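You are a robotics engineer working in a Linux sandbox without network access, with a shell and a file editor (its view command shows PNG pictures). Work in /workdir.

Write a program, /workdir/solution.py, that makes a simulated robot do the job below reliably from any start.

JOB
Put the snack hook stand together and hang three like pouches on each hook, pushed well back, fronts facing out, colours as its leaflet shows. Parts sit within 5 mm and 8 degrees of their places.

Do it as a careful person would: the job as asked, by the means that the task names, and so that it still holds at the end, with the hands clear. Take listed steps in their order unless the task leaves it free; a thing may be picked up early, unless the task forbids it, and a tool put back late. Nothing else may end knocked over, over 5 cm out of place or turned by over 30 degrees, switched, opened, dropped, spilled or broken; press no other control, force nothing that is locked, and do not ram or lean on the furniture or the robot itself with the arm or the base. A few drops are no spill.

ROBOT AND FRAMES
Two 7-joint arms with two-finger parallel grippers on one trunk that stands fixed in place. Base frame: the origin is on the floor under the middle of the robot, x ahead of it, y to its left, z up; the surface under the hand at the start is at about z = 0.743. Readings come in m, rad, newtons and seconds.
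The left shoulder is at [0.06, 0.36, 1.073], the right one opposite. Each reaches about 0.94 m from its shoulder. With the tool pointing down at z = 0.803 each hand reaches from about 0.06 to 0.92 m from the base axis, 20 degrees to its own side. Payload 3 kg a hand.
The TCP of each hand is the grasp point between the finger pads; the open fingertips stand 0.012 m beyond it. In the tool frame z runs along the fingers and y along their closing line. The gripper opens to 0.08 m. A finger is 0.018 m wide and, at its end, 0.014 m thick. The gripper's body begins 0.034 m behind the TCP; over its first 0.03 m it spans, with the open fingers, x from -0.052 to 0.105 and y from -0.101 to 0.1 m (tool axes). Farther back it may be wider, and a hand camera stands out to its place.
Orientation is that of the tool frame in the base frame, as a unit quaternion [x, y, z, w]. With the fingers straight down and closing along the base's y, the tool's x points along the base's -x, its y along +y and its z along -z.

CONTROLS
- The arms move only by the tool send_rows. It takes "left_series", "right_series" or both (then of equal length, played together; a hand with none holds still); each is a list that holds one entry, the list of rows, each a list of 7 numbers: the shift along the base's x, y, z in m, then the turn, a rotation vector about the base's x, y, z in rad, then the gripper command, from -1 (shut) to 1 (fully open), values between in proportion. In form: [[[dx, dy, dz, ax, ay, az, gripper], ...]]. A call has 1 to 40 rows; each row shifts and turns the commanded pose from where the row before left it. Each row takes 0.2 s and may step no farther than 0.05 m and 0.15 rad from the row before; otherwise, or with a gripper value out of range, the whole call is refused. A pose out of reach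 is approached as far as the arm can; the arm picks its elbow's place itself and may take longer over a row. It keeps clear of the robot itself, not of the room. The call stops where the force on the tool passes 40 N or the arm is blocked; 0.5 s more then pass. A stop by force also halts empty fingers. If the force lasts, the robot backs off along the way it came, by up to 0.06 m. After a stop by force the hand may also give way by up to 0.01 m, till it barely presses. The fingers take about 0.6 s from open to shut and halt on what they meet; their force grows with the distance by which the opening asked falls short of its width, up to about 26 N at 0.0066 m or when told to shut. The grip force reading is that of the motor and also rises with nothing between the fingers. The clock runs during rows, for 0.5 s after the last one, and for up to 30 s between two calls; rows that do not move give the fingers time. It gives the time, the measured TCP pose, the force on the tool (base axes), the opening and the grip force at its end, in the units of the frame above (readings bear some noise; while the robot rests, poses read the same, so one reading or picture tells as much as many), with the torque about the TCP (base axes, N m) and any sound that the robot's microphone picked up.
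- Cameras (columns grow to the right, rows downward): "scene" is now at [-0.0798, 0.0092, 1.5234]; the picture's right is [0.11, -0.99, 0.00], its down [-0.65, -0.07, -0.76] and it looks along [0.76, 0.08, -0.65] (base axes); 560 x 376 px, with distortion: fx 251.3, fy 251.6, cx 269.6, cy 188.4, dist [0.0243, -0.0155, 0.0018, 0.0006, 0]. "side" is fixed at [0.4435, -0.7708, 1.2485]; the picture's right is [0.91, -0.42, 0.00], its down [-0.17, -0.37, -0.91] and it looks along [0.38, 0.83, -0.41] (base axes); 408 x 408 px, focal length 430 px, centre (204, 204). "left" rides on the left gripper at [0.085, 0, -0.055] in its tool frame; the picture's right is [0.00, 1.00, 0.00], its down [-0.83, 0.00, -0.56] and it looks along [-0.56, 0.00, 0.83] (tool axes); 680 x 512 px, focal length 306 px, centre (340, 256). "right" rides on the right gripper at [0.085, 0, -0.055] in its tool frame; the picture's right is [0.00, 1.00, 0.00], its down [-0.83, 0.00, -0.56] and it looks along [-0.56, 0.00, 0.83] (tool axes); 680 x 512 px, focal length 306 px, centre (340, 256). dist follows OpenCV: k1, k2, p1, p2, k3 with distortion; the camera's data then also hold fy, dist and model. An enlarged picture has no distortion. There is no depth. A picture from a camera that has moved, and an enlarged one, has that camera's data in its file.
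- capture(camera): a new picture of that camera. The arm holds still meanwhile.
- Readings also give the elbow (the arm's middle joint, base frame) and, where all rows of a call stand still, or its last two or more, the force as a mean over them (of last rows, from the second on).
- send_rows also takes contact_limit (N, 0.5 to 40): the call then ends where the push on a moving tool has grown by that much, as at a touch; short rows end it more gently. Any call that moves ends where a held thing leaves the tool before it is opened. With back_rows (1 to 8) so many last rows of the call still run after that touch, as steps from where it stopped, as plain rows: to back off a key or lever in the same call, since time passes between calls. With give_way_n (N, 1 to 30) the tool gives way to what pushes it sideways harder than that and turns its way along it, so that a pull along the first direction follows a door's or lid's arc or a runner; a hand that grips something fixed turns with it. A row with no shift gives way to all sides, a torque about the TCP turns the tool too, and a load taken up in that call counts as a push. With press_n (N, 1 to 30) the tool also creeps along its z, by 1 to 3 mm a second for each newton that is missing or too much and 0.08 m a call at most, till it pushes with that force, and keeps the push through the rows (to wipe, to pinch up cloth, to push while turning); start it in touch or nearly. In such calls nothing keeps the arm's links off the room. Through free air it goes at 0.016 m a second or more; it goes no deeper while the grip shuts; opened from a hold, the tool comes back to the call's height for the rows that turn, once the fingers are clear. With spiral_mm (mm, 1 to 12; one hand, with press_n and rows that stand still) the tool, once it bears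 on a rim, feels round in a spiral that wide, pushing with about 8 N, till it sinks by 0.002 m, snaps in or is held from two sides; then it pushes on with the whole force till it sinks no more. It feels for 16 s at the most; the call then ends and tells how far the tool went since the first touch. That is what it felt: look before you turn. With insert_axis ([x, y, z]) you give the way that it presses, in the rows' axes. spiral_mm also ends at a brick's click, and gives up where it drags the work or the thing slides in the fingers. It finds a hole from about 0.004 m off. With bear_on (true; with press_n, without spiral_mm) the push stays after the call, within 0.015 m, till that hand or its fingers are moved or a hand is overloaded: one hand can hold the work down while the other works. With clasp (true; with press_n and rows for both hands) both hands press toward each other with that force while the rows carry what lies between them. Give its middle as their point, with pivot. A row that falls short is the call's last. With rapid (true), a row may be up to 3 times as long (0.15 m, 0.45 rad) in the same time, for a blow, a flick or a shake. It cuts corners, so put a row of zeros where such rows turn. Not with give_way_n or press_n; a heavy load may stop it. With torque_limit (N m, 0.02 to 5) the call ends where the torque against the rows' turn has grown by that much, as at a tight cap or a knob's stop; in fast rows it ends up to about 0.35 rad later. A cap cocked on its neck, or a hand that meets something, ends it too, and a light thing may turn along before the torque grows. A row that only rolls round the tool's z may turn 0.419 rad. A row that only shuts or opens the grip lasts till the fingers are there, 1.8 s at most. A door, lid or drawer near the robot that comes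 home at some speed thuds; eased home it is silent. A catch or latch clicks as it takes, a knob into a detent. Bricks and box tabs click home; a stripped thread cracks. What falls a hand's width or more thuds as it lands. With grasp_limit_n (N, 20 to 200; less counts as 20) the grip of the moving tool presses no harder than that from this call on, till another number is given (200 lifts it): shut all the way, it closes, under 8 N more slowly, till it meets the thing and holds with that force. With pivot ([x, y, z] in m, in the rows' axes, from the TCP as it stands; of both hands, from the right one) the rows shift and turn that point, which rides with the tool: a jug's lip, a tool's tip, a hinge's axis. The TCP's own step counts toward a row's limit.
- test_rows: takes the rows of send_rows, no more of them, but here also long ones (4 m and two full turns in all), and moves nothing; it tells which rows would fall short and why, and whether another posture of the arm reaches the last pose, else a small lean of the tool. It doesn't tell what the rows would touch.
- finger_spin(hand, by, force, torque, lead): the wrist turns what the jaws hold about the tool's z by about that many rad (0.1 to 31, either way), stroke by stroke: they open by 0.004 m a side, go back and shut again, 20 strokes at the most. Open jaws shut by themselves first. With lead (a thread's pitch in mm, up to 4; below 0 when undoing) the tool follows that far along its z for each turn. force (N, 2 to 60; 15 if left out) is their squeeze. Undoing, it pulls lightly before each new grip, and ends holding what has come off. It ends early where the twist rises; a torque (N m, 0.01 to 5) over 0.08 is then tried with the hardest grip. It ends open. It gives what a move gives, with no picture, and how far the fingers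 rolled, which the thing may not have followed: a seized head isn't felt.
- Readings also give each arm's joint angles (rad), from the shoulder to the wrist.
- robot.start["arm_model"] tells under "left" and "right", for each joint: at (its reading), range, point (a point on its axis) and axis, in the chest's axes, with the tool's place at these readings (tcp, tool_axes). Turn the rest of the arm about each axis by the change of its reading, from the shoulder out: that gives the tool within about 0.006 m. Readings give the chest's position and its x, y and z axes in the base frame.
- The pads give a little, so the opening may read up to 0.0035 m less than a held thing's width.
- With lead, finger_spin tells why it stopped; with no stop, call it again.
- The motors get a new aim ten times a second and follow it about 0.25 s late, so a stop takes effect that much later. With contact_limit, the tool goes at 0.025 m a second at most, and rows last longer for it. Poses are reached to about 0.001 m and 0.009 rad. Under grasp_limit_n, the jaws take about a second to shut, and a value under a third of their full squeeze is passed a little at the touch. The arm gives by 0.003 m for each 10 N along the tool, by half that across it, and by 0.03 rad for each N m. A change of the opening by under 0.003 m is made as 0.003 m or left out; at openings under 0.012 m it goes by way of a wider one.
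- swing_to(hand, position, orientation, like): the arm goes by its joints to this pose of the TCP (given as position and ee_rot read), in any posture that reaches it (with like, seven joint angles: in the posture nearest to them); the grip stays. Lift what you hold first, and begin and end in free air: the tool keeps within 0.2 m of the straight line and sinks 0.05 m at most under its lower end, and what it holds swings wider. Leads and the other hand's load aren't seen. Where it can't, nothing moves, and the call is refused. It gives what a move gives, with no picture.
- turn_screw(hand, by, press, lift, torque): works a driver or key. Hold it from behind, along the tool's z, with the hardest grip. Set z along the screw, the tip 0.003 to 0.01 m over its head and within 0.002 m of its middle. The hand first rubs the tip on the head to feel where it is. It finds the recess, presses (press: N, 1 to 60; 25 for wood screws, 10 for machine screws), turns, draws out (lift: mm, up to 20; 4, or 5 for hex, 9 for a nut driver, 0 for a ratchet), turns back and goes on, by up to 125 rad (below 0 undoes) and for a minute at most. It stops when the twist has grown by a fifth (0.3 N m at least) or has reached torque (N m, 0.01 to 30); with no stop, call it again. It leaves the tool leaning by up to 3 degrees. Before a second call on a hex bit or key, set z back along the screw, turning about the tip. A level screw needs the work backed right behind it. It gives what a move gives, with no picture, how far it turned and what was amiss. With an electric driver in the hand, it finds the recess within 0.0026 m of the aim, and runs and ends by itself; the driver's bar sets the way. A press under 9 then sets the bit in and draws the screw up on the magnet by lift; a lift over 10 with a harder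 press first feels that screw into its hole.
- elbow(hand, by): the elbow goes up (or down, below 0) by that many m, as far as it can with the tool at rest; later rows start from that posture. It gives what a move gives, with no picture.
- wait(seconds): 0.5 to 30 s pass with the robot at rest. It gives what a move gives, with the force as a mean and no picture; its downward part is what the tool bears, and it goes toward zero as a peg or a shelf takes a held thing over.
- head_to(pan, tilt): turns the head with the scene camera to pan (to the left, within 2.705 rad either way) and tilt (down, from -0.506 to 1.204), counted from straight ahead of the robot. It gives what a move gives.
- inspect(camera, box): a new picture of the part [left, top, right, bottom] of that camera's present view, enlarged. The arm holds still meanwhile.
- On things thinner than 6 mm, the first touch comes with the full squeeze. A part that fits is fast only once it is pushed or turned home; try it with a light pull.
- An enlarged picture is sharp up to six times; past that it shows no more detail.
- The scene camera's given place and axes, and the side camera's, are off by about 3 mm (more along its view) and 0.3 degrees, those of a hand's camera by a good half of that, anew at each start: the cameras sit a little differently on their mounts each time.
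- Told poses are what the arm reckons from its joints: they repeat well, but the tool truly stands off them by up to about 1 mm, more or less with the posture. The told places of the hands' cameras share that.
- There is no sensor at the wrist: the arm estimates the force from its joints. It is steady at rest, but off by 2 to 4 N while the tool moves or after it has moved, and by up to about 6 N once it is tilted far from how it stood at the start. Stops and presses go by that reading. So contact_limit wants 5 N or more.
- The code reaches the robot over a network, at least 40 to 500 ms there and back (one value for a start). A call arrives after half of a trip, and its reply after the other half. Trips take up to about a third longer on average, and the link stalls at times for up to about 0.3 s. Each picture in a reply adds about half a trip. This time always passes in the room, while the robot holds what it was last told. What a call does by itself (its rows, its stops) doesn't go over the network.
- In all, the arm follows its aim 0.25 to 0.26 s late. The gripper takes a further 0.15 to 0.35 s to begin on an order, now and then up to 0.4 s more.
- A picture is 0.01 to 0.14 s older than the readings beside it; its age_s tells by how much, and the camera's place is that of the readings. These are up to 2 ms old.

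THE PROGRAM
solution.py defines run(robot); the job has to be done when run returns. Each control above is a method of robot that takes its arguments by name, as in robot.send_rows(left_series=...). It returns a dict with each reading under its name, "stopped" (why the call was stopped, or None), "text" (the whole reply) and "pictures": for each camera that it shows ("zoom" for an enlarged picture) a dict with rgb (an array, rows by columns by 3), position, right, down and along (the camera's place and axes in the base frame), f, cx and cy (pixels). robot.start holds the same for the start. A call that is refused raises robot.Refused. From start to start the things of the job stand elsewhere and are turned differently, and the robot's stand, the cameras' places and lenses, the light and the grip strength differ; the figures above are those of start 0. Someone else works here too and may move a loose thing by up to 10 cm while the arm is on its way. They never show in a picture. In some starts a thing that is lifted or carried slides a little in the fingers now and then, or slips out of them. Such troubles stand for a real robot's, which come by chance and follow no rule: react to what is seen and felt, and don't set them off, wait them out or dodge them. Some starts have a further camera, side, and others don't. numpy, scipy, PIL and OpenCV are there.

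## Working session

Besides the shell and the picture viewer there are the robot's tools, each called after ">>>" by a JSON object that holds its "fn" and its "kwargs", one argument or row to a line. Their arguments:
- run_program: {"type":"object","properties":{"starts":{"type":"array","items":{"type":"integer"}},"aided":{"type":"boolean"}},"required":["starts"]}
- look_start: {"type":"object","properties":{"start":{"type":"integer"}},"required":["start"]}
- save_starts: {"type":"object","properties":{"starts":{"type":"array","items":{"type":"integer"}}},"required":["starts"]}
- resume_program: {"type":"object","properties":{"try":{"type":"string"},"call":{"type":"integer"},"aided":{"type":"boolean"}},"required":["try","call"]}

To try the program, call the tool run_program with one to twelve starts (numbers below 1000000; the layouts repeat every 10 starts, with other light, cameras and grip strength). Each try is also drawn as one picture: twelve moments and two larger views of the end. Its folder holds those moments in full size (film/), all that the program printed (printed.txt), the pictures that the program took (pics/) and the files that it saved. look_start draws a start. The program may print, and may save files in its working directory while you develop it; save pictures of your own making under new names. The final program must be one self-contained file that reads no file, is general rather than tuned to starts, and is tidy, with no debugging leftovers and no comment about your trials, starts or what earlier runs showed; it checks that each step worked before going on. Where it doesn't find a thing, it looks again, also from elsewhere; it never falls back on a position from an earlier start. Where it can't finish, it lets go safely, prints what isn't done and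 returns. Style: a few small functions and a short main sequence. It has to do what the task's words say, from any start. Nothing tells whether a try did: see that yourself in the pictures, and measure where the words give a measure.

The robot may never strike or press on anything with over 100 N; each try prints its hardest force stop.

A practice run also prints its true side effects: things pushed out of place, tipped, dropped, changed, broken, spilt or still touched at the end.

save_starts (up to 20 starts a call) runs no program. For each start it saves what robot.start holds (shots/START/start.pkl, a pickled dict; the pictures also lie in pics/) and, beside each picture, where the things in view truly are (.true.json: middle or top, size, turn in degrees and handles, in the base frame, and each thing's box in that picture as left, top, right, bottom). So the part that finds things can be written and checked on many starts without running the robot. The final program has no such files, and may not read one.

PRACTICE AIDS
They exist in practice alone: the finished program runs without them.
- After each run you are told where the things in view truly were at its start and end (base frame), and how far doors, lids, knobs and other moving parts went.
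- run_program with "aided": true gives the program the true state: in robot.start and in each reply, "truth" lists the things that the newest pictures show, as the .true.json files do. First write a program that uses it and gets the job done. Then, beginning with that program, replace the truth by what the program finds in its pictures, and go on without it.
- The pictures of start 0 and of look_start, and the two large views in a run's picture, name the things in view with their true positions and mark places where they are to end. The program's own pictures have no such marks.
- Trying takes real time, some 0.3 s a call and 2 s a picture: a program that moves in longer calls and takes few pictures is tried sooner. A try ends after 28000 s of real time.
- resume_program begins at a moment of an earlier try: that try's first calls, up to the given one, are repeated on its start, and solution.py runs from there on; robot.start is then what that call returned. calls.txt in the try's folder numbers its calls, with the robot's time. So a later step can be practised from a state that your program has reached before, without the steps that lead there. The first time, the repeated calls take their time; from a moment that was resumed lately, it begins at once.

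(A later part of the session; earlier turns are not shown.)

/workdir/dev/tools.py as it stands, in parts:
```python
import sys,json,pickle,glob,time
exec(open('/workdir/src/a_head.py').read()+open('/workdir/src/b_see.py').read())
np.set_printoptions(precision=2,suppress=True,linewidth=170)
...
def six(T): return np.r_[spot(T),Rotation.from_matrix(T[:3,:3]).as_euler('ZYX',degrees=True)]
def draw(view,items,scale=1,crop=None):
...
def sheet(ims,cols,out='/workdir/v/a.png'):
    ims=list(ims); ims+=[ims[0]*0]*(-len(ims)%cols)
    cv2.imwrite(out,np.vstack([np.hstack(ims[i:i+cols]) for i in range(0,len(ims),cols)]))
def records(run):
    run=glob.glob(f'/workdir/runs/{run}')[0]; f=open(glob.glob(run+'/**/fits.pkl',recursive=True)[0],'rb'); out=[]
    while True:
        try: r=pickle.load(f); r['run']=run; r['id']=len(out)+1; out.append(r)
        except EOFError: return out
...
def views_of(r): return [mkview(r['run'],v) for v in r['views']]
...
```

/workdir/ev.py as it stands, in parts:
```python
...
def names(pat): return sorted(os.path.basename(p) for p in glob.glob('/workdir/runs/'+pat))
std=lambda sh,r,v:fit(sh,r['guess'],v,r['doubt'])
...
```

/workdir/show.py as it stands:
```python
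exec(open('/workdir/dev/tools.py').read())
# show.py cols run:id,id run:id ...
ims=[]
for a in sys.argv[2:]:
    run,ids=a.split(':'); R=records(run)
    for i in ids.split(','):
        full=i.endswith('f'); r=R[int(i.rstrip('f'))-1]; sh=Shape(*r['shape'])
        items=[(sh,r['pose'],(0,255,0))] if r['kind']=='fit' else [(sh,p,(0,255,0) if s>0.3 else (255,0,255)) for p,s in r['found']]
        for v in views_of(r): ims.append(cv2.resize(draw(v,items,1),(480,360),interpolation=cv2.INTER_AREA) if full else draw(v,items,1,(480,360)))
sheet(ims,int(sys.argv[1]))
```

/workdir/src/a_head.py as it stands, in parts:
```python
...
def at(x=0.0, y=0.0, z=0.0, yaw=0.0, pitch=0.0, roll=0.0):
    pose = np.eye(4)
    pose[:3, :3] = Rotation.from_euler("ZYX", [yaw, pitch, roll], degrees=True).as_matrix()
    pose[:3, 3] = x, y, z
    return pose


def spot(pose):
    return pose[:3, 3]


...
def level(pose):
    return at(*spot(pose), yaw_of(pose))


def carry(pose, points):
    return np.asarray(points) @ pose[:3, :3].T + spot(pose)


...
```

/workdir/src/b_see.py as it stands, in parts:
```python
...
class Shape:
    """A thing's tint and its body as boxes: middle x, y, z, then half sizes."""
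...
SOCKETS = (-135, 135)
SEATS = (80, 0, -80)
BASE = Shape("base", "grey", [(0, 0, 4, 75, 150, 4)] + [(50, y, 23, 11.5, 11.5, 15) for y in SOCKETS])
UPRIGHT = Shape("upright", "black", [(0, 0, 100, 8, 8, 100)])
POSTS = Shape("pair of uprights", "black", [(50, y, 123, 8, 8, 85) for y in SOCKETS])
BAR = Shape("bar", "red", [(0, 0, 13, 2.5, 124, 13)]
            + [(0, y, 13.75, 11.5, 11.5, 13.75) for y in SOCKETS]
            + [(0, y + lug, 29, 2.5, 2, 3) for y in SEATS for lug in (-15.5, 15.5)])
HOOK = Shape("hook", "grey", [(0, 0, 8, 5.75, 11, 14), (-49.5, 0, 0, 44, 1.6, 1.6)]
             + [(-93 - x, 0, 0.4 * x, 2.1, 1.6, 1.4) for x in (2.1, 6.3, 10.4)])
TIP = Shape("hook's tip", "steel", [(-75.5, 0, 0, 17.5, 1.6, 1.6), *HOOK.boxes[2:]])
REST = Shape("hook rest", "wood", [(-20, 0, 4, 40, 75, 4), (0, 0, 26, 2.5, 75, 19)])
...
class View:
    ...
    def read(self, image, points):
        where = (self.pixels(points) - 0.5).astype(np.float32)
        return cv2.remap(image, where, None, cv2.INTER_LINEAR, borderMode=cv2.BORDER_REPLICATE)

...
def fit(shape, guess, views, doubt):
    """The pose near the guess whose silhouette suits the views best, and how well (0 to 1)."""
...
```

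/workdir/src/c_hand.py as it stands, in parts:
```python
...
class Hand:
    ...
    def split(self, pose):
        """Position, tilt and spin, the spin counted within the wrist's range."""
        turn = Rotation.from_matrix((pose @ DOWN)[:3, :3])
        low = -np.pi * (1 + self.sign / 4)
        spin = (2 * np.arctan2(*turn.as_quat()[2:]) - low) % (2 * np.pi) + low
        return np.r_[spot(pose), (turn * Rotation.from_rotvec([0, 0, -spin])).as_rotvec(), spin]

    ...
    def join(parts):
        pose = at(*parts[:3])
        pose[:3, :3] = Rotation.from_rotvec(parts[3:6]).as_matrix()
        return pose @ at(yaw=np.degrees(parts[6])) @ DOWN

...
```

```bash
cd /workdir && grep -E "^FIT|^SEARCH|Trouble|STOP|/grip" runs/016_start24/printed.txt | sed -n '20,75p' | sed 's/  */ /g' | cut -c1-175; python show.py 3 016_start24:18,23,24
```

```text
FIT 13 base 0.38 at [638.2 123.7 743.4 5.5 0. 0. ] d [ 5. 0.3 0. -0.5 0. 0. ] err[ 1. -2.4 2.4 -0.5 0. 0. ] tilt 0
 #76 115s L _run_code/draw_base_near/move n7 p[727.3 132. 754.1] F[1.9 0. 2. ] w80.0 STOP touch 
FIT 14 base 0.37 at [614.1 123.1 743.4 6.4 0. 0. ] d [5.9 1.6 0. 0.4 0. 0. ] err[1.1 0. 2.4 0.4 0. 0. ] tilt 0
FIT 15 pads 0.78 at [ 572.4 329.6 1101.6 180. -0.2 -179.9] d [ 0.6 -0.4 -0.8 0. 0. 0. ] 
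FIT 16 pads 0.78 at [ 574.9 -226.6 1099.9 180. 0.2 179.8] d [-0.8 1.6 0.9 0. 0. 0. ] 
SEARCH 17 base 2.0s 1 [(np.float64(0.78), 3), (np.float64(0.38), 72), (np.float64(0.36), 126)]
FIT 18 base 0.78 at [610.8 123.8 743.8 6.4 0. 0. ] d [-0.1 0. 0.3 0. 0. 0. ] err[-2.1 1.1 2.8 0.4 0. 0. ] tilt 0
SEARCH 19 holder 2.0s 0 [(np.float64(0.51), -1), (np.float64(0.47), -1), (np.float64(0.23), -1)]
FIT 20 upright 0.88 at [712.4 546.6 755.8 -20.4 0. 0. ] d [ 0.7 -1.8 0. -0. 0. 0. ] err[-2.7 -3.4 2.8 -2.4 0. 0. ] tilt 0 !!OFF
FIT 21 upright 0.85 at [731. 603.5 755.8 -20.4 0. 0. ] d [-1.7 -1.9 0. -0. 0. 0. ] err[-2.1 -3.3 2.8 -2.4 0. 0. ] tilt 0 !!OFF
 #89 138s L _run_code/mount_upright/grip n3 p[ 573.1 330.4 1100.8] F[3.2 0.7 0.8] w49.9 
FIT 22 upright 0.81 at [711.4 549.9 755.8 -21.1 0. 0. ] d [-2.1 2.8 0. -0.7 0. 0. ] err[-4.6 -0.5 2.8 -3.1 0. 0. ] tilt 0 !!OFF
 #101 154s L mount_upright/take/grip n3 p[711.2 550.3 943.9] F[1.9 0.7 0.2] w16.1 
FIT 23 upright 0.87 at [679. -3.9 793.6 6.3 0.4 0.1] d [ 4.5 0.3 -0.4 0. 0.5 0.1] err[-0.5 -1. 2.6 -1.7 0.4 0.1] tilt 0
FIT 24 base 0.76 at [609.2 123.2 745.3 6.2 0. 0. ] d [-1.7 -0.5 1.6 -0.1 0. 0. ] err[-3.8 0.6 4.3 0.2 0. 0. ] tilt 0 !!OFF
 #111 167s L mount_upright/seat/move n14 p[667.2 -6.1 969.6] F[2.1 0.6 1. ] w16.1 STOP touch 
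FIT 25 upright 0.89 at [672.5 -5.3 795.7 6.4 0.1 -0.1] d [-0.6 0.9 0.2 0. 0.1 0.3] err[-0.3 -0.1 2.7 -0.6 0.1 -0.1] tilt 0
FIT 26 base 0.72 at [609.1 122.9 745.3 6.1 0. 0. ] d [-1.7 -0.7 1.5 -0.3 0. 0. ] err[-3.8 0.3 4.3 0.1 0. 0. ] tilt 0 !!OFF
 #118 174s L mount_upright/seat/move n14 p[667.2 -6.1 969.7] F[4. 0.5 1.2] w16.1 STOP touch 
FIT 27 upright 0.90 at [671.8 -5.9 794.5 5.9 0.2 -0. ] d [ 0.1 0.5 -0.4 0. 0. 0.1] err[ 0. -0.8 2.5 -0.1 0.2 -0. ] tilt 0
FIT 28 base 0.71 at [609.1 123. 745.1 6. 0. 0. ] d [-1.8 -0.6 1.4 -0.4 0. 0. ] err[-3.9 0.5 4.1 -0. 0. 0. ] tilt 0 !!OFF
 #125 181s L mount_upright/seat/move n14 p[665.6 -6.6 969.9] F[2.1 0.8 0.7] w16.1 STOP touch 
Trouble with the right upright: the upright would not go home
 #130 191s L _run_code/let_go/move n18 p[705.4 551.9 967.7] F[0.1 1.8 0. ] w16.1 STOP touch 
 #131 193s L let_go/release/grip n3 p[705.4 551.9 967.7] F[0.2 1.8 0. ] w26.0 
 #137 204s L survey/calibrate/grip n3 p[ 574.8 330.1 1102.9] F[0.9 0.4 0. ] w79.8 
FIT 29 pads 0.80 at [ 574.3 329.6 1103.5 -179.7 0. 179.8] d [ 0.5 -0.5 -0.6 0. 0. -0. ] 
FIT 30 pads 0.76 at [ 574.9 -228.5 1101.4 -179.9 0.1 -179.8] d [-0.7 2.2 1.3 -0. 0. 0. ] 
SEARCH 31 base 2.3s 1 [(np.float64(0.76), 3), (np.float64(0.39), 74), (np.float64(0.38), 71)]
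FIT 32 base 0.76 at [610.7 124.1 743.2 6.4 0. 0. ] d [-0. -0. -0.6 0. 0. 0. ] err[-2.2 1.4 2.2 0.4 0. 0. ] tilt 0
SEARCH 33 holder 2.2s 0 [(np.float64(0.6), -1), (np.float64(0.49), -1)]
FIT 34 upright 0.00 at [715.1 548.4 755.2 -19.6 0. 0. ] d [ 2. -0.5 0. 0. 0. 0. ] err[ -1.2 -60.9 2.2 -1.6 0. 0. ] tilt 0
FIT 35 upright 0.88 at [732.8 605.6 755.2 -19.6 0. 0. ] d [-0.3 -0.6 0. 0. 0. 0. ] err[-2. -1.1 2.2 -1.6 0. 0. ] tilt 0
 #143 213s L _run_code/mount_upright/grip n3 p[ 574.8 330.1 1102.9] F[ 1.1 0.4 -0.2] w49.9 
FIT 36 upright 0.80 at [730.9 607.3 755.2 -19.6 0. 0. ] d [-2.4 1. 0. -0.1 0. 0. ] err[-4.3 0. 2.2 -1.6 0. 0. ] tilt 0 !!OFF
 #154 229s L mount_upright/take/grip n3 p[730.9 607.4 943.2] F[3. 2. 0.9] w16.1 
FIT 37 upright 0.88 at [681.3 -4.4 793.4 6.2 -0.4 -0.2] d [ 5. 1.1 0.1 -0. -0.2 0.3] err[ 0.5 -0.2 2.3 0.2 -0.4 -0.2] tilt 0
FIT 38 base 0.62 at [613. 123. 741. 6. 0. 0.] d [ 2.1 -1.4 -2.2 -0.4 0. 0. ] err[-3.8 0.9 5. 0.1 0. 0. ] tilt 0 !!OFF CHEAT
 #163 244s L mount_upright/seat/move n15 p[672.3 -6.7 939. ] F[2.7 1.8 1. ] w16.1 STOP touch 
 #164 246s L seat/release/grip n3 p[672.3 -6.7 939.1] F[2.6 1.5 1.1] w29.9 
FIT 39 upright 0.65 at [677.8 -5.4 750.5 5.9 0.1 0. ] d [ 1. 0.5 1.5 -0.1 0.1 0. ] err[ 0.9 -0.6 1.5 -0.1 0.1 0. ] tilt 0
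SEARCH 40 bar 2.1s 1 [(np.float64(0.9), 3), (np.float64(0.42), 80)]
 #171 257s L _run_code/fetch_bar/grip n3 p[ 574.4 329.6 1102.7] F[1.6 0.1 0.4] w52.0 
FIT 41 bar 0.56 at [848. 476.4 743.2 9.2 0. 0. ] d [ 4.8 -0.3 0. 0.5 0. 0. ] err[ 1.9 -0.9 2.2 0.2 0. 0. ] tilt 0
 #177 270s L _run_code/fetch_bar/move n8 p[848.9 477. 780. ] F[1. 1.8 1.9] w52.0 STOP touch 
 #179 272s L fetch_bar/take/grip n3 p[848.1 476.8 781.5] F[ 0.5 0.3 -0.8] w34.5 
 #184 284s L _run_code/fetch_bar/move n6 p[566.7 118.9 789.3] F[1.1 0.3 0.4] w34.5 STOP touch 
 #185 285s L fetch_bar/release/grip n3 p[566.7 118.9 789.3] F[1.4 0.4 0.7] w52.4 
SEARCH 42 holder 1.8s 0 [(np.float64(0.65), -1), (np.float64(0.48), -1), (np.float64(0.21), -1)]
FIT 43 upright -0.00 at [713.7 548.8 755.2 -19.8 0. 0. ] d [ 0.8 -0.1 0. 0. 0. 0. ] err[-151.3 138.5 106.2 -52.8 0. 0. ] tilt 90
FIT 44 upright 0.00 at [733.3 605.6 755.2 -19.8 0. 0. ] d [-0. 0. 0. 0. 0. 0.] err[-103.9 175.5 106.2 -52.8 0. 0. ] tilt 90
Trouble with the left upright: no upright stands in the holder
 #192 303s L survey/calibrate/grip n3 p[ 573.7 331.2 1101.3] F[ 0.5 -2.8 -0.5] w80.0 
FIT 45 pads 0.80 at [ 573.1 330.6 1102.1 -179.7 -0.2 179.7] d [ 0.6 -0.5 -0.8 0. 0. -0. ] 
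FIT 46 pads 0.79 at [ 574.5 -228.2 1100.4 179.9 0.2 -179.9] d [-0.8 2.5 0.7 -0. 0. -0. ] 
SEARCH 47 base 1.9s 1 [(np.float64(0.7), 3), (np.float64(0.4), 74), (np.float64(0.34), 88)]
```

View /workdir/v/a.png

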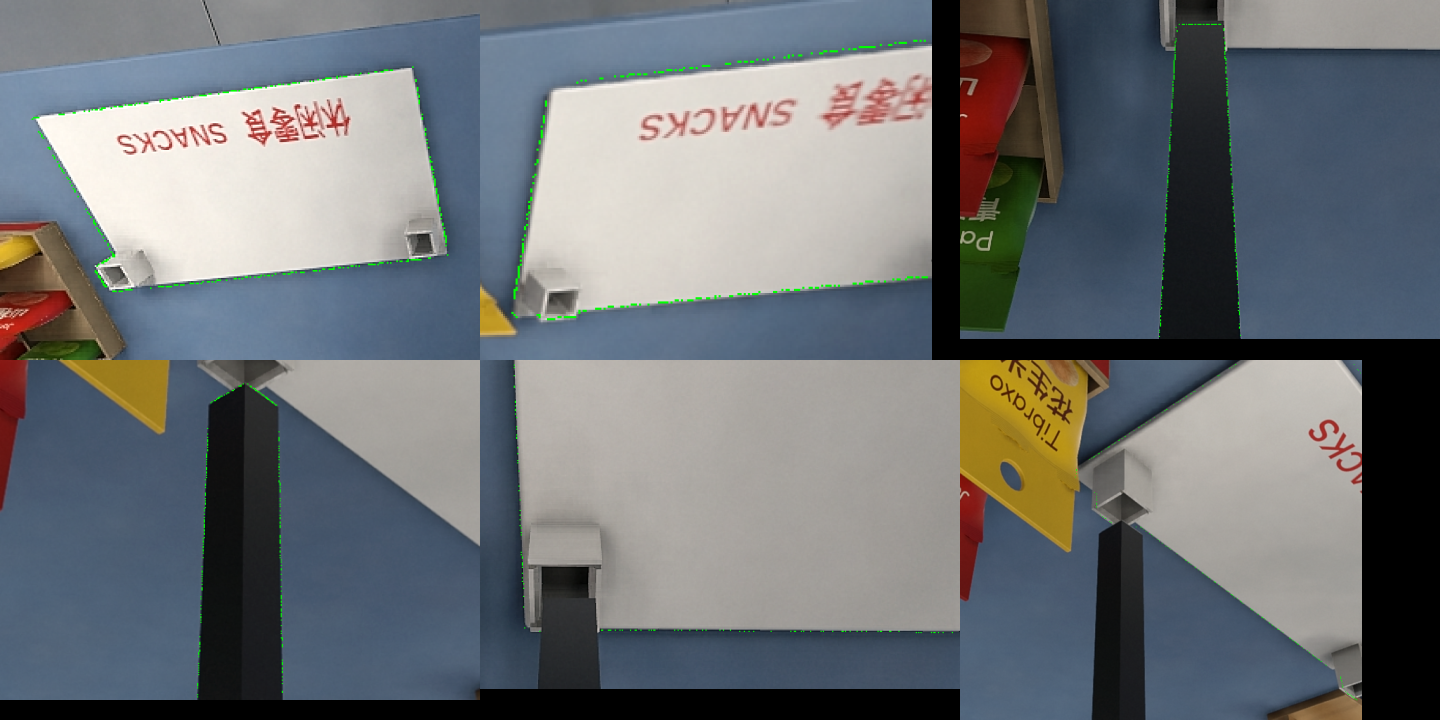

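```bash
cd /workdir && grep -E "^FIT|Trouble|STOP|take/grip" runs/016_start26/printed.txt | awk '/^FIT 40 /,/^FIT 66 /' | sed 's/  */ /g' | cut -c1-175; python show.py 3 016_start26:46,47,48,49
```

```text
FIT 40 bar 0.56 at [622. 17. 751. 6. 0. 0.] d [-2.5 -0.6 -1.5 -0.4 0. 0. ] err[ 1.6 5.8 1.5 -0.1 0. 0. ] tilt 0 !!OFF CHEAT
 #173 248s L mount_bar/take/grip n3 p[622.3 17. 773.8] F[ 0. -0.9 1.1] w4.6 
FIT 41 bar 0.60 at [719.1 30.2 961.7 6.3 0.1 -0.1] d [ 0.9 1.3 -1.5 -0.1 -0. -0. ] err[ 1.2 1.1 -1.3 0.3 0.1 -0.1] tilt 0
FIT 42 pair of uprights 0.79 at [669.5 23. 741.6 6.6 0. 0. ] d [ 0.3 0.1 -3. 0.2 0. 0. ] 
 #183 260s L mount_bar/seat/move n12 p[719.1 27.2 949.8] F[-0.1 -0.4 2.2] w4.6 STOP touch 
FIT 43 bar 0.59 at [719.2 29.2 925. 6.1 0.1 0. ] d [ 0.1 0.4 -0.6 -0.5 0.1 0. ] err[ 0.3 1.1 -2. 0.1 0.1 0. ] tilt 0
FIT 45 hook rest 0.41 at [753. 329.3 744.5 21.5 0. 0. ] d [ 1.4 13.8 0. -0.5 0. 0. ] 
FIT 46 hook 0.66 at [741. 366.3 771.6 21.3 -2. 0. ] d [ 2.3 -11.2 0. -0.2 0. 0. ] err[ 3.6 3.3 1.7 0.3 -0. 0. ] tilt 2 !!OFF
 #202 286s L mount_hook/take/grip n3 p[740.7 365.1 794.4] F[-0.3 -0.8 0.2] w11.0 
FIT 47 hook 0.42 at [708.3 104.8 971.4 6.2 0.2 1.9] d [-1.4 -2.9 -2.3 0. 0. 1.9] err[-0.5 0.6 -1.5 0.2 1.2 1.9] tilt 1
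FIT 48 bar 0.63 at [719.4 30.2 924.5 6.4 0. 0. ] d [ 0.7 1.6 -4. -0. 0. 0. ] err[ 0.6 2.2 -2.5 0.4 0. 0. ] tilt 0
 #212 299s L mount_hook/seat/move n13 p[710.8 111.9 959.6] F[ 0.3 -1.1 1.7] w11.3 STOP touch 
FIT 49 hook 0.37 at [710.7 109.7 969.8 6.2 -0.1 1.9] d [-0.5 0. 0.2 0. 0. 2. ] err[-0.4 0.5 -2.9 0.2 1.9 1.9] tilt 2
FIT 50 bar 0.67 at [719.4 29.9 924.7 6.3 0. 0. ] d [ 0.8 1.3 -3.8 -0.1 0. 0. ] err[ 0.6 1.8 -2.3 0.3 0. 0. ] tilt 0
 #219 306s L mount_hook/seat/move n13 p[711.4 112.7 966. ] F[ 0.6 -0.7 1.3] w11.3 STOP touch 
FIT 51 hook 0.39 at [709.2 109.1 970.4 6.4 0.3 0.6] d [-0.8 -0.8 1.4 0. 0. 0.5] err[-2.4 -1. -3.9 0.4 4.3 0.6] tilt 4 !!OFF
FIT 52 bar 0.66 at [719.7 30. 924.6 6.3 0. 0. ] d [ 1. 1.4 -3.9 -0.1 0. 0. ] err[ 0.9 1.9 -2.4 0.3 0. 0. ] tilt 0
 #226 314s L mount_hook/seat/move n13 p[712.6 114.3 966. ] F[ 0.6 -1.2 2.3] w11.3 STOP touch 
Trouble with hook 1: the hook would not go home
 #231 325s L _run_code/let_go/move n18 p[740.2 371.8 794.9] F[ 1. -0.8 2. ] w11.3 STOP touch 
FIT 53 pads 0.81 at [ 575.4 332.1 1102.4 -179.8 0.2 -180. ] d [-0.8 1.9 0.8 -0. 0. 0. ] 
FIT 54 pads 0.81 at [ 574.3 -228.1 1102. -179.9 0.3 179.8] d [0.2 1.6 0.4 0. 0. 0. ] 
FIT 56 base 0.78 at [669.3 22.9 744.1 6.4 0. 0. ] d [ 0.3 -0.1 -0.4 0. 0. 0. ] err[ 0.3 -0.2 1.1 0.4 0. 0. ] tilt 0
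FIT 58 hook rest 0.28 at [760.1 317.4 744.1 20.6 0. 0. ] d [ 0.1 0.9 0. -0.1 0. 0. ] 
FIT 59 hook 0.69 at [742. 371.4 771.2 20.3 -2. 0. ] d [ 2.1 6.9 -0. -0.4 0. -0. ] err[1.9 2.8 1.3 0.3 0. 0. ] tilt 2
 #253 360s L mount_hook/take/grip n3 p[741.5 370.9 794.2] F[ 1.5 -1.2 -0.2] w11.3 
FIT 60 hook 0.42 at [709.7 105.4 971.8 6.3 -0.2 1.7] d [-1. -1.7 -1.4 -0. 0. 1.7] err[-0. 1.2 -1.1 0.3 0.8 1.7] tilt 1
FIT 61 bar 0.65 at [719.3 29.1 925.6 6.2 0. 0. ] d [ 0.3 0.6 -2.5 -0.2 0. 0. ] err[ 0.4 1. -1.4 0.2 0. 0. ] tilt 0
 #263 375s L mount_hook/seat/move n13 p[711.2 110.7 959.3] F[ 0.2 -0.9 2.5] w11.3 STOP touch 
FIT 62 hook 0.44 at [711.5 109.2 933.1 6.2 -1.9 -0.2] d [ 0.9 0.5 0.5 0. -1.9 -0.2] err[ 0.6 0.9 -1.7 0.2 0.1 -0.2] tilt 2
FIT 64 hook rest 0.45 at [756. 329.6 744.1 20.4 0. 0. ] d [ 0.2 13.9 0. -0.5 0. 0. ] 
FIT 65 hook 0.53 at [759.5 319.3 771.1 20.4 -2. 0. ] d [ -0.3 -10.8 0. -0.1 0. 0. ] err[ 0.1 2.3 1.3 0.4 -0. 0. ] tilt 2
 #279 398s L mount_hook/take/grip n3 p[759.3 319.5 794.4] F[ 1.3 -1.5 1.4] w11.3 
FIT 66 hook 0.39 at [718.9 25.7 969.8 6.5 -0.1 1.7] d [-0.2 -2.2 -2.6 0. 0. 1.8] err[-0. -0.5 -1.1 0.5 0.9 1.7] tilt 1
```

View /workdir/v/a.png

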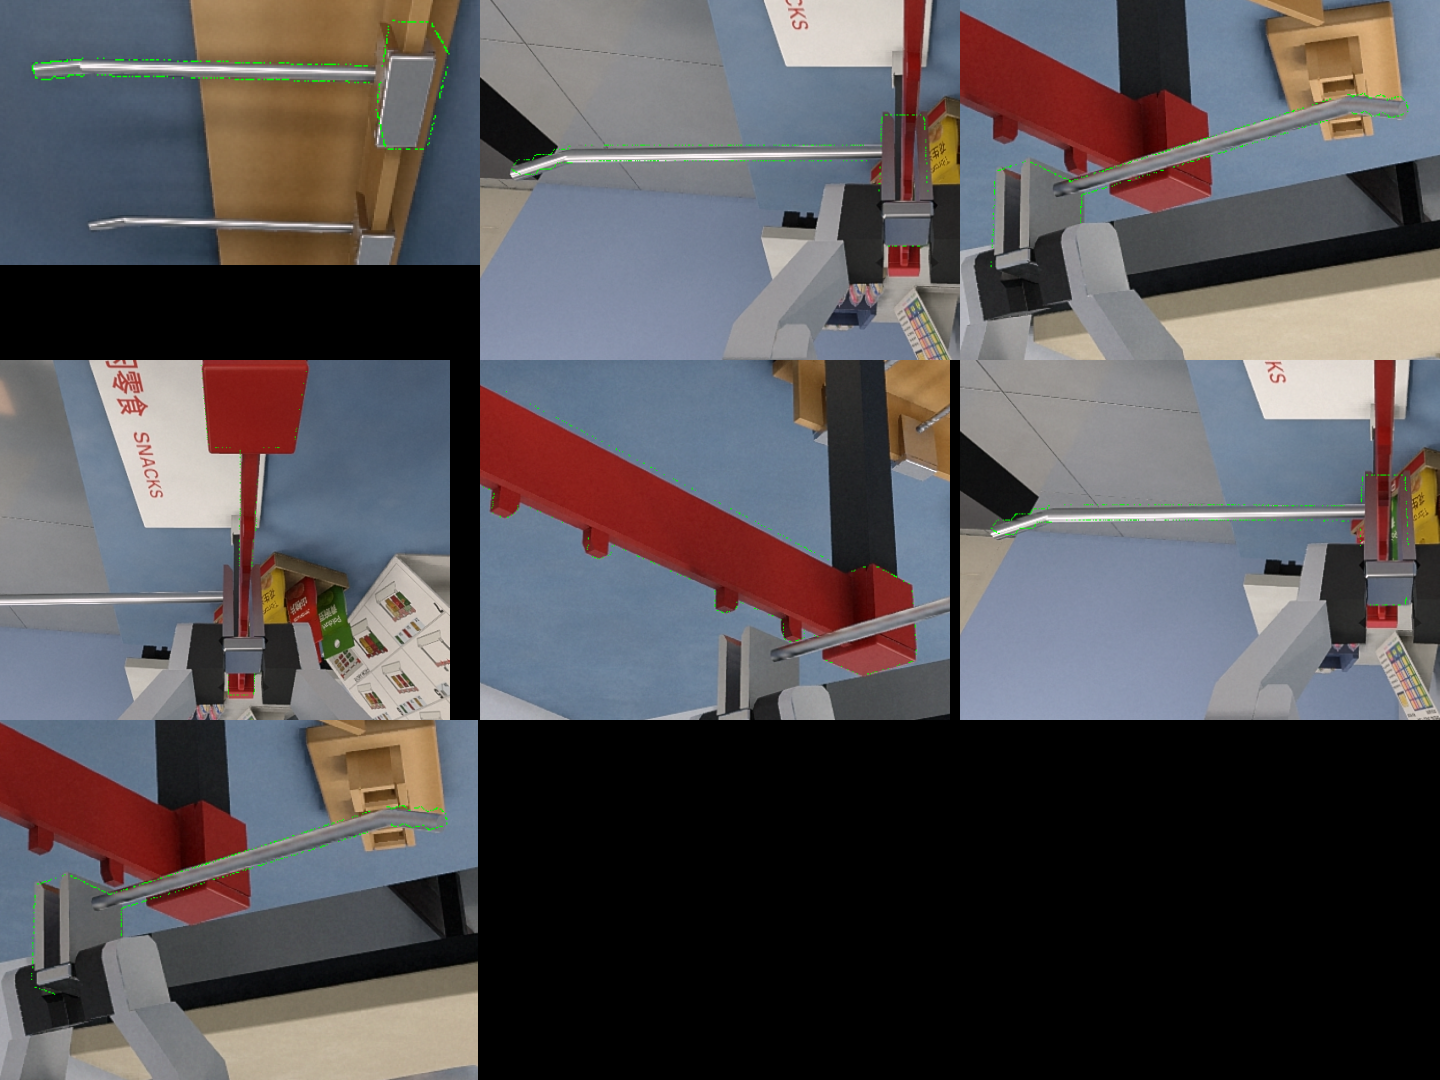

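```bash
cd /workdir && cat > t15.py <<'E'
exec(open('/workdir/ev.py').read().split("if __name__")[0])
def collect(want,pat='01[456]*'):
    return [(r,views_of(r)) for run in names(pat) for r in records(run) if r['kind']=='fit' and want(r)]
def trial(name,cases,shape,doubt=None,off=np.eye(4),pt=np.eye(4),nv=slice(None),verbose=0):
    E=[]
    for r,v in cases:
        t,_=min(r['truths'],key=lambda t:norm(spot(t[0])-spot(r['guess'])))
        p,s=fit(shape,r['guess']@off,v[nv],doubt or r['doubt']); E.append(np.r_[six(inv(t@off@pt)@p@pt),s]); r['new']=p
        if verbose: print('   ',r['run'][-11:],r['id'],E[-1])
    a=np.array(E); f=lambda x:' '.join('%5.1f'%v for v in x)
    print('%-22s n%2d mean %s | sd %s | sc %.2f %.3f'%(name,len(a),f(a.mean(0)[:6]),f(a.std(0)[:6]),a[:,6].min(),a[:,6].mean()),flush=True); return a
if __name__=='__main__':
    C=collect(lambda r:r['shape'][0]=='hook' and tuple(r['doubt'])==(1,3,3,3,0,0))[::2]
    def hook(tint='steel',bot=-6,top=22,hy=11,rad=1.6,L=93,sl=0.4,tl=12.5):
        return Shape("hook",tint,[(0,0,(bot+top)/2,5.75,hy,(top-bot)/2),(-(L+5.5)/2,0,0,(L-5.5)/2,rad,rad)]+[(-L-x,0,sl*x,tl/6,rad,rad*.87) for x in np.array([1,3,5])*tl/6])
    for kw in ({'tint':'grey'},{},{'bot':-5},{'bot':-4},{'rad':1.3},{'rad':1.45},{'L':92},{'L':94},{'sl':.33},{'sl':.47},{'hy':10.3},{'hy':11.7}): trial(str(kw),C,hook(**kw))
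    C=collect(lambda r:r['shape'][0]=='bar' and 'mount_hook' in r['who'])[::2]
    def bar(bot=0,top=26,stop=27.5,lug=15.5,lw=2,ltop=32):
        return Shape("bar","red",[(0,0,(bot+top)/2,2.5,124,(top-bot)/2)]+[(0,y,stop/2,11.5,11.5,stop/2) for y in SOCKETS]+[(0,y+l,(top+ltop)/2,2.5,lw,(ltop-top)/2) for y in SEATS for l in (-lug,lug)])
    for kw in ({},{'bot':1.5},{'bot':2.5},{'bot':3.5},{'bot':2.5,'top':27},{'bot':2.5,'stop':26.5},{'bot':2.5,'lug':15},{'bot':2.5,'lug':16},{'bot':2.5,'lw':1.5}): trial(str(kw),C,bar(**kw))
E
time python t15.py
```

```text
{'tint': 'grey'}       n10 mean  -0.3  -1.1  -1.1   0.0   1.1   0.2 | sd   1.1   0.8   1.1   0.3   1.1   1.2 | sc 0.31 0.389
{}                     n10 mean   0.0  -0.6  -1.4   0.0   1.1  -0.7 | sd   0.8   0.7   1.2   0.3   1.1   1.1 | sc 0.68 0.745
{'bot': -5}            n10 mean  -0.0  -0.6  -1.4   0.0   1.1  -1.2 | sd   0.8   0.7   1.1   0.3   1.1   1.3 | sc 0.69 0.742
{'bot': -4}            n10 mean   0.1  -0.6  -1.4   0.0   1.1  -0.6 | sd   0.6   0.8   1.2   0.3   1.1   1.2 | sc 0.70 0.739
{'rad': 1.3}           n10 mean   0.1  -0.4  -1.2   0.0   1.1  -0.9 | sd   0.6   0.9   1.1   0.3   1.1   1.6 | sc 0.66 0.738
{'rad': 1.45}          n10 mean   0.0  -0.5  -1.3   0.0   1.1  -1.5 | sd   0.7   0.9   1.2   0.3   1.1   1.5 | sc 0.68 0.748
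{'L': 92}              n10 mean   0.1  -0.5  -1.4   0.0   1.1  -1.3 | sd   0.7   0.8   1.2   0.3   1.1   1.3 | sc 0.67 0.738
{'L': 94}              n10 mean   0.2  -0.5  -1.3   0.0   1.1  -0.6 | sd   0.7   0.9   1.2   0.3   1.1   1.2 | sc 0.65 0.738
{'sl': 0.33}           n10 mean   0.2  -0.4  -1.3   0.0   1.1  -0.7 | sd   0.7   0.9   1.2   0.3   1.1   1.3 | sc 0.68 0.741
{'sl': 0.47}           n10 mean   0.1  -0.6  -1.5   0.0   1.1  -1.7 | sd   0.6   0.7   1.2   0.3   1.1   1.4 | sc 0.66 0.731
{'hy': 10.3}           n10 mean   0.1  -0.6  -1.4   0.0   1.1  -0.2 | sd   0.6   0.7   1.2   0.3   1.1   1.2 | sc 0.66 0.736
{'hy': 11.7}           n10 mean  -0.0  -0.5  -1.4   0.0   1.1  -0.4 | sd   0.9   0.7   1.1   0.3   1.1   1.7 | sc 0.67 0.747
{}                     n10 mean   0.3   0.6  -1.2   0.2   0.0   0.0 | sd   0.5   0.9   0.9   0.2   0.0   0.0 | sc 0.60 0.640
{'bot': 1.5}           n10 mean   0.4   0.5  -1.0   0.2   0.0   0.0 | sd   0.4   0.9   0.8   0.3   0.0   0.0 | sc 0.67 0.736
{'bot': 2.5}           n10 mean   0.3   0.6  -1.3   0.2   0.0   0.0 | sd   0.4   0.9   0.8   0.3   0.0   0.0 | sc 0.72 0.777
{'bot': 3.5}           n10 mean   0.3   0.7  -1.6   0.2   0.0   0.0 | sd   0.5   1.0   0.8   0.3   0.0   0.0 | sc 0.66 0.709
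{'bot': 2.5, 'top': 27} n10 mean   0.3   0.8  -1.5   0.2   0.0   0.0 | sd   0.4   1.1   0.9   0.3   0.0   0.0 | sc 0.66 0.714
{'bot': 2.5, 'stop': 26.5} n10 mean   0.3   0.7  -1.2   0.2   0.0   0.0 | sd   0.4   1.1   0.9   0.3   0.0   0.0 | sc 0.61 0.689
{'bot': 2.5, 'lug': 15} n10 mean   0.3   0.4  -1.3   0.2   0.0   0.0 | sd   0.4   1.0   0.8   0.3   0.0   0.0 | sc 0.73 0.784
{'bot': 2.5, 'lug': 16} n10 mean   0.3   0.9  -1.3   0.2   0.0   0.0 | sd   0.4   1.0   0.8   0.3   0.0   0.0 | sc 0.71 0.765
{'bot': 2.5, 'lw': 1.5} n10 mean   0.3   0.5  -1.2   0.2   0.0   0.0 | sd   0.4   1.1   0.8   0.3   0.0   0.0 | sc 0.73 0.788
real	1m3.046s
user	1m1.719s
sys	0m2.395s
```

```bash
cd /workdir && cat > t16.py <<'E'
exec(open('t15.py').read().split("if __name__=='__main__':")[0])
C=[]
for run in names('01[456]*'):
    R=records(run)
    for i,r in enumerate(R):
        if r['kind']=='fit' and r['shape'][0]=='base' and R[i-1]['shape'][0]=='upright': r['up']=R[i-1]; C.append((r,views_of(r)))
def rel(name,f,show=0):
    E=[];ims=[]
    for r,v in C:
        u=r['up']; y=135*np.sign(carry(inv(r['guess']),spot(u['pose']))[1]); off=at(50,y,38)
        t=r['truths'][0][0]; tu=min(u['truths'],key=lambda t:norm(spot(t[0])-spot(u['guess'])))[0]
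        sh,p,s=f(r,v,off); e=spot(inv(t@off)@p); eu=spot(inv(tu)@u['pose']); E.append(np.r_[e,e-eu,s])
        if show:
            print(r['run'][-11:],E[-1]); ims+=[draw(w,[(sh,p,(0,255,0)),(Shape('','',[(0,0,0,22,22,0.1)]),p,(128,128,128))],1,(200,150)) for w in v]
    a=np.array(E); g=lambda x:' '.join('%5.1f'%v for v in x)
    print('%-12s n%2d mean %s | sd %s | sc %.2f %.2f'%(name,len(a),g(a.mean(0)[:6]),g(a.std(0)[:6]),a[:,6].min(),a[:,6].mean()))
    if show: sheet(ims,6)
rel('old',lambda r,v,off:(BASE,r['pose']@off,r['score']))
for h in (8.5,9,9.5):
    M=Shape('socket','steel',[(0,0,0,h,h,0.01)])
    rel('mouth%.1f'%h,lambda r,v,off:(M,*fit(M,r['guess']@off,v,(1.5,1.5,1,0,0,0))),h==9)
M=Shape('socket','steel',[(0,s*10.25,0,11.5,1.25,0.01) for s in (-1,1)]+[(s*10.25,0,0,1.25,11.5,0.01) for s in (-1,1)])
rel('rim',lambda r,v,off:(M,*fit(M,r['guess']@off,v,(1.5,1.5,1,0,0,0))))
E
time python t16.py
```

```text
old          n15 mean  -1.2   0.3   1.1  -1.4   0.6  -0.2 | sd   1.9   0.9   2.8   1.7   0.8   1.7 | sc 0.62 0.73
mouth8.5     n15 mean  -0.6  -0.6  -1.2  -0.8  -0.3  -2.5 | sd   1.0   1.1   1.7   1.2   1.3   1.2 | sc 0.67 0.82
/014_start0 [ 0.42 -1.18 -0.03 -1.17 -1.13 -0.64  0.83]
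/014_start0 [ 0.41 -1.16 -1.03 -1.08 -0.76 -1.06  0.8 ]
/014_start8 [-0.9  -0.52 -0.37 -1.42 -0.2  -3.03  0.76]
/014_start8 [-0.46 -0.14 -0.91  0.27  0.26 -3.56  0.75]
/014_start8 [ 0.98 -0.52 -0.66  1.38  0.34 -3.    0.75]
015_start21 [ 0.37 -1.85 -0.65  0.92 -0.46 -2.34  0.79]
015_start21 [-1.17  0.45 -1.85 -0.19  1.8  -3.    0.75]
015_start22 [ 0.13 -1.01 -1.78 -1.53 -2.23 -0.5   0.78]
015_start22 [-0.49 -1.29 -0.97 -3.12 -2.23 -0.23  0.81]
016_start24 [-2.22 -1.65  2.49 -1.13 -0.85 -0.1   0.73]
016_start24 [-2.2  -1.67  2.41 -1.64 -1.41 -0.25  0.75]
016_start24 [-1.53 -0.36  1.07 -1.26  0.54 -1.47  0.67]
016_start24 [-1.34  1.57  0.41 -2.57  2.07 -1.95  0.68]
016_start26 [ 0.3  -1.91 -1.92  1.67 -1.59 -2.44  0.78]
016_start26 [-0.46 -1.35 -2.25  0.13 -1.5  -2.02  0.71]
mouth9.0     n15 mean  -0.5  -0.8  -0.4  -0.7  -0.5  -1.7 | sd   1.0   0.9   1.4   1.3   1.3   1.1 | sc 0.67 0.76
mouth9.5     n15 mean  -0.4  -1.1   0.9  -0.6  -0.8  -0.4 | sd   0.8   0.8   1.3   1.2   1.1   1.0 | sc 0.69 0.84
rim          n15 mean   0.9  -0.6   0.2   0.7  -0.2  -1.1 | sd   1.4   0.8   1.4   1.4   1.2   0.8 | sc 0.53 0.58
real	0m51.091s
user	0m43.688s
sys	0m7.431s
```

View /workdir/v/a.png

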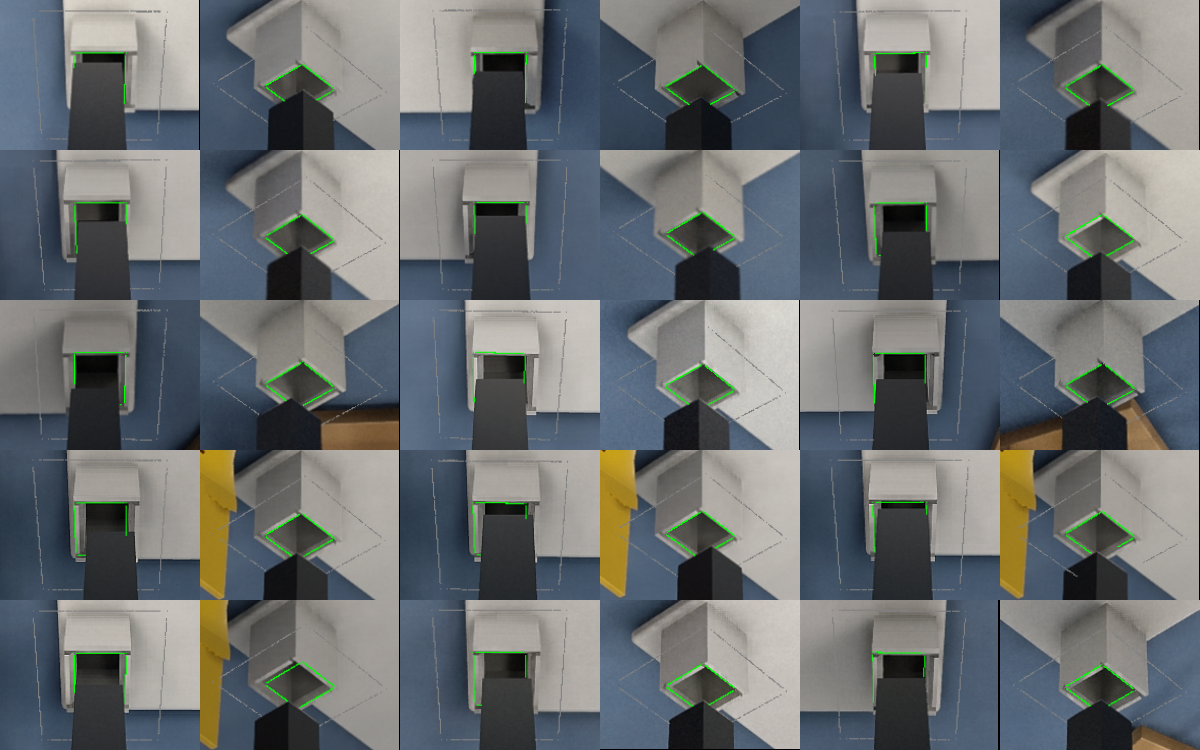

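```bash
cd /workdir && python - <<'E'
s=open('src/b_see.py').read()
s=s.replace('[(0, 0, 13, 2.5, 124, 13)]','[(0, 0, 14.1, 2.5, 124, 11.9)]').replace('29, 2.5, 2, 3) for y in SEATS for lug in (-15.5, 15.5)','29, 2.5, 1.5, 3) for y in SEATS for lug in (-15, 15)')
s=s.replace('HOOK = Shape("hook", "grey", [(0, 0, 8, 5.75, 11, 14), (-49.5, 0, 0, 44, 1.6, 1.6)]','HOOK = Shape("hook", "steel", [(0, 0, 8, 5.75, 11, 14), (-49.5, 0, 0, 44, 1.5, 1.5)]').replace('2.1, 1.6, 1.4)','2.1, 1.5, 1.3)').replace('17.5, 1.6, 1.6)','17.5, 1.5, 1.5)')
open('src/b_see.py','w').write(s)
E
cat > t17.py <<'E'
exec(open('t15.py').read().split("if __name__=='__main__':")[0])
def pairs_of(a,b,pat='01[456]*'):
    C=[]
    for run in names(pat):
        R=records(run)
        for i,r in enumerate(R):
            if r['kind']=='fit' and R[i-1]['kind']=='fit' and r['shape'][0] in b and a in R[i-1]['shape'][0] and r['views'][0]['n']==R[i-1]['views'][0]['n'] and R[i-1]['doubt'][1:3]!=(1,1): C.append((R[i-1],r))
    return C
def true_of(r,key=None):
    if r['truths']: return min(r['truths'],key=lambda t:norm(spot(t[0])-spot(r['guess'])))[0]
    t=[t for v in r['views'] for t in v['truth'] if 'base' in t['name']]
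    return at(*1000*np.array(t[0]['centre']),t[0]['yaw']+90)@at(z=-19) if t else r['guess']
def compare(C,hs,ss,sd,hd,verbose=0):
    E=[]
    for h,s in C:
        th,ts=true_of(h),true_of(s); true=spot(inv(ts)@th); old=spot(inv(s['pose'])@h['pose'])-true
        V=views_of(s); sc=[]
        for v in V:
            v.screens[-1]=(v.screens[-1][0],h['guess'])
            p,k=fit(ss,s['guess'],[v],sd); sc.append(k); v.screens.pop()
            v.eye=v.eye+spot(h['guess'])-spot(p@inv(s['guess'])@h['guess'])
        p,k=fit(hs or Shape(*h['shape']),h['guess'],V,hd)
        Rm=level(ts)[:3,:3].T
        # error of the vector from the support's near point to the held part
        q=inv(s['guess'])@h['guess']; tv=spot(th)-spot(ts@q)
        E.append(np.r_[Rm@(spot(h['pose'])-spot(s['pose']@q)-tv),Rm@(spot(p)-spot(h['guess'])-tv),min(sc),k])
        if verbose: print('  ',h['run'][-11:],h['id'],E[-1])
    a=np.array(E); g=lambda x:' '.join('%5.1f'%v for v in x)
    print('n%2d old mean %s sd %s | new mean %s sd %s max %s | sc %.2f %.2f'%(len(a),g(a.mean(0)[:3]),g(a.std(0)[:3]),g(a.mean(0)[3:6]),g(a.std(0)[3:6]),g(abs(a).max(0)[3:6]),a[:,6].min(),a[:,7].min()),flush=True)
if __name__=='__main__':
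    compare(pairs_of('upright',('base',)),UPRIGHT,BASE,(2,2,2,0,0,.4),(3,2,3,.5,1.5,0),1)
    compare(pairs_of('bar',('pair of uprights',)),BAR,POSTS,(2,2,2,0,0,.4),(2,3,3,1.5,0,.5),1)
    compare(pairs_of('hook',('bar',)),HOOK,BAR,(2,2,2,0,0,.4),(2,3,3,2,1.5,0),1)
E
time python t17.py
```

```text
   /014_start0 12 [ 1.69 -0.16 -0.78  1.57  0.25 -0.75  0.85  0.8 ]
   /014_start0 18 [-0.26 -0.41  2.38 -0.36 -0.41  2.01  0.77  0.78]
   /014_start8 18 [ 3.26  0.66 -0.7   3.72  1.35 -1.39  0.77  0.86]
   /014_start8 20 [ 1.62  0.38 -0.15  2.45  1.61 -1.4   0.81  0.83]
   /014_start8 26 [-0.89  0.95  1.45 -0.84  0.95  1.2   0.74  0.86]
   015_start21 17 [ 0.3  -2.07  0.23  1.55 -0.33 -1.46  0.85  0.84]
   015_start21 26 [ 1.01 -0.99  0.67  1.51 -0.92  1.52  0.78  0.71]
   015_start22 12 [ 0.93 -0.34  0.73  2.02 -0.12  0.34  0.86  0.87]
   015_start22 21 [ 0.87 -0.13  3.23  0.73 -0.02  2.91  0.76  0.85]
   016_start24 23 [ 2.17 -1.6  -1.76  0.87 -1.65 -0.1   0.81  0.86]
   016_start24 25 [ 3.08 -0.68 -1.61  1.12 -1.3   0.4   0.82  0.88]
   016_start24 27 [ 3.63 -1.35 -1.58  8.03 -1.56  0.29  0.79  0.73]
   016_start24 37 [ 4.78 -1.46 -2.6   2.32 -1.52 -0.19  0.75  0.89]
   016_start26 28 [-1.01 -1.24  0.75 -0.05 -0.86  0.55  0.84  0.91]
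   016_start26 37 [-0.48 -1.12  2.38 -0.55 -0.9   2.28  0.76  0.9 ]
n15 old mean   1.4  -0.6   0.2 sd   1.7   0.8   1.7 | new mean   1.6  -0.4   0.4 sd   2.1   1.0   1.3 max   8.0   1.7   2.9 | sc 0.74 0.71
   015_start21 30 [-0.44 -0.39 -0.4  -1.5  -0.61 -0.05  0.54  0.67]
   015_start22 25 [ 1.45  0.55  1.44  0.32 -0.16  1.93  0.75  0.8 ]
   016_start26 41 [ 0.73  0.55  0.12  0.07 -0.1   0.55  0.74  0.76]
n 3 old mean   0.6   0.2   0.4 sd   0.8   0.4   0.8 | new mean  -0.4  -0.3   0.8 sd   0.8   0.2   0.8 max   1.5   0.6   1.9 | sc 0.54 0.67
   /014_start0 24 [ 0.82 -1.06  0.72  2.96  0.83 -0.72  0.83  0.79]
   /014_start0 28 [-0.17  0.25  0.67 -0.42  1.13 -0.08  0.81  0.79]
   /014_start0 32 [ 0.84 -0.59 -0.59  0.87 -0.27  0.31  0.69  0.83]
   /014_start8 32 [-1.33 -2.18 -1.66 -0.02 -0.01 -0.86  0.84  0.7 ]
   /014_start8 36 [-0.48 -2.29 -0.25 -0.41 -1.92  0.65  0.77  0.71]
   /014_start8 40 [ 0.54 -1.77 -0.57  0.64 -0.49 -1.01  0.74  0.79]
   015_start21 36 [-0.81 -1.69 -0.82  0.1   0.05 -2.85  0.79  0.76]
   015_start21 42 [-0.98 -2.71 -0.89 -0.12 -0.11 -1.08  0.78  0.78]
   015_start21 44 [-0.4  -2.16 -0.46  0.12 -0.24 -0.62  0.84  0.76]
   015_start21 50 [-1.29 -1.14 -0.5  -1.29  0.12 -0.37  0.74  0.78]
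   015_start22 31 [-0.49 -1.8   0.85 -0.48  0.03 -1.34  0.84  0.79]
   015_start22 37 [-0.71 -1.19  0.57 -0.63 -0.27 -0.46  0.79  0.78]
   015_start22 43 [-0.11 -1.35  1.06  0.   -2.36  1.77  0.74  0.8 ]
   015_start22 45 [-0.74 -0.93  0.64 -3.51 -4.26  2.03  0.71  0.74]
   016_start26 47 [-0.54 -1.53  1.03  0.02  0.89 -1.32  0.83  0.79]
   016_start26 49 [-0.47 -1.34 -0.61  0.58  0.53 -2.44  0.9   0.81]
   016_start26 51 [-2.51 -2.9  -1.73 -0.27  0.56 -4.2   0.88  0.77]
   016_start26 60 [-0.14  0.11  0.29 -0.57  0.6  -0.98  0.82  0.8 ]
   016_start26 66 [-0.13 -1.38  0.51  0.06  4.08 -1.32  0.81  0.75]
   016_start26 72 [ 0.   -0.07  0.37 -0.15  0.79 -2.13  0.75  0.66]
n20 old mean  -0.5  -1.4  -0.1 sd   0.7   0.8   0.8 | new mean  -0.1  -0.0  -0.9 sd   1.1   1.6   1.4 max   3.5   4.3   4.2 | sc 0.69 0.66
real	0m20.502s
user	0m19.672s
sys	0m1.857s
```

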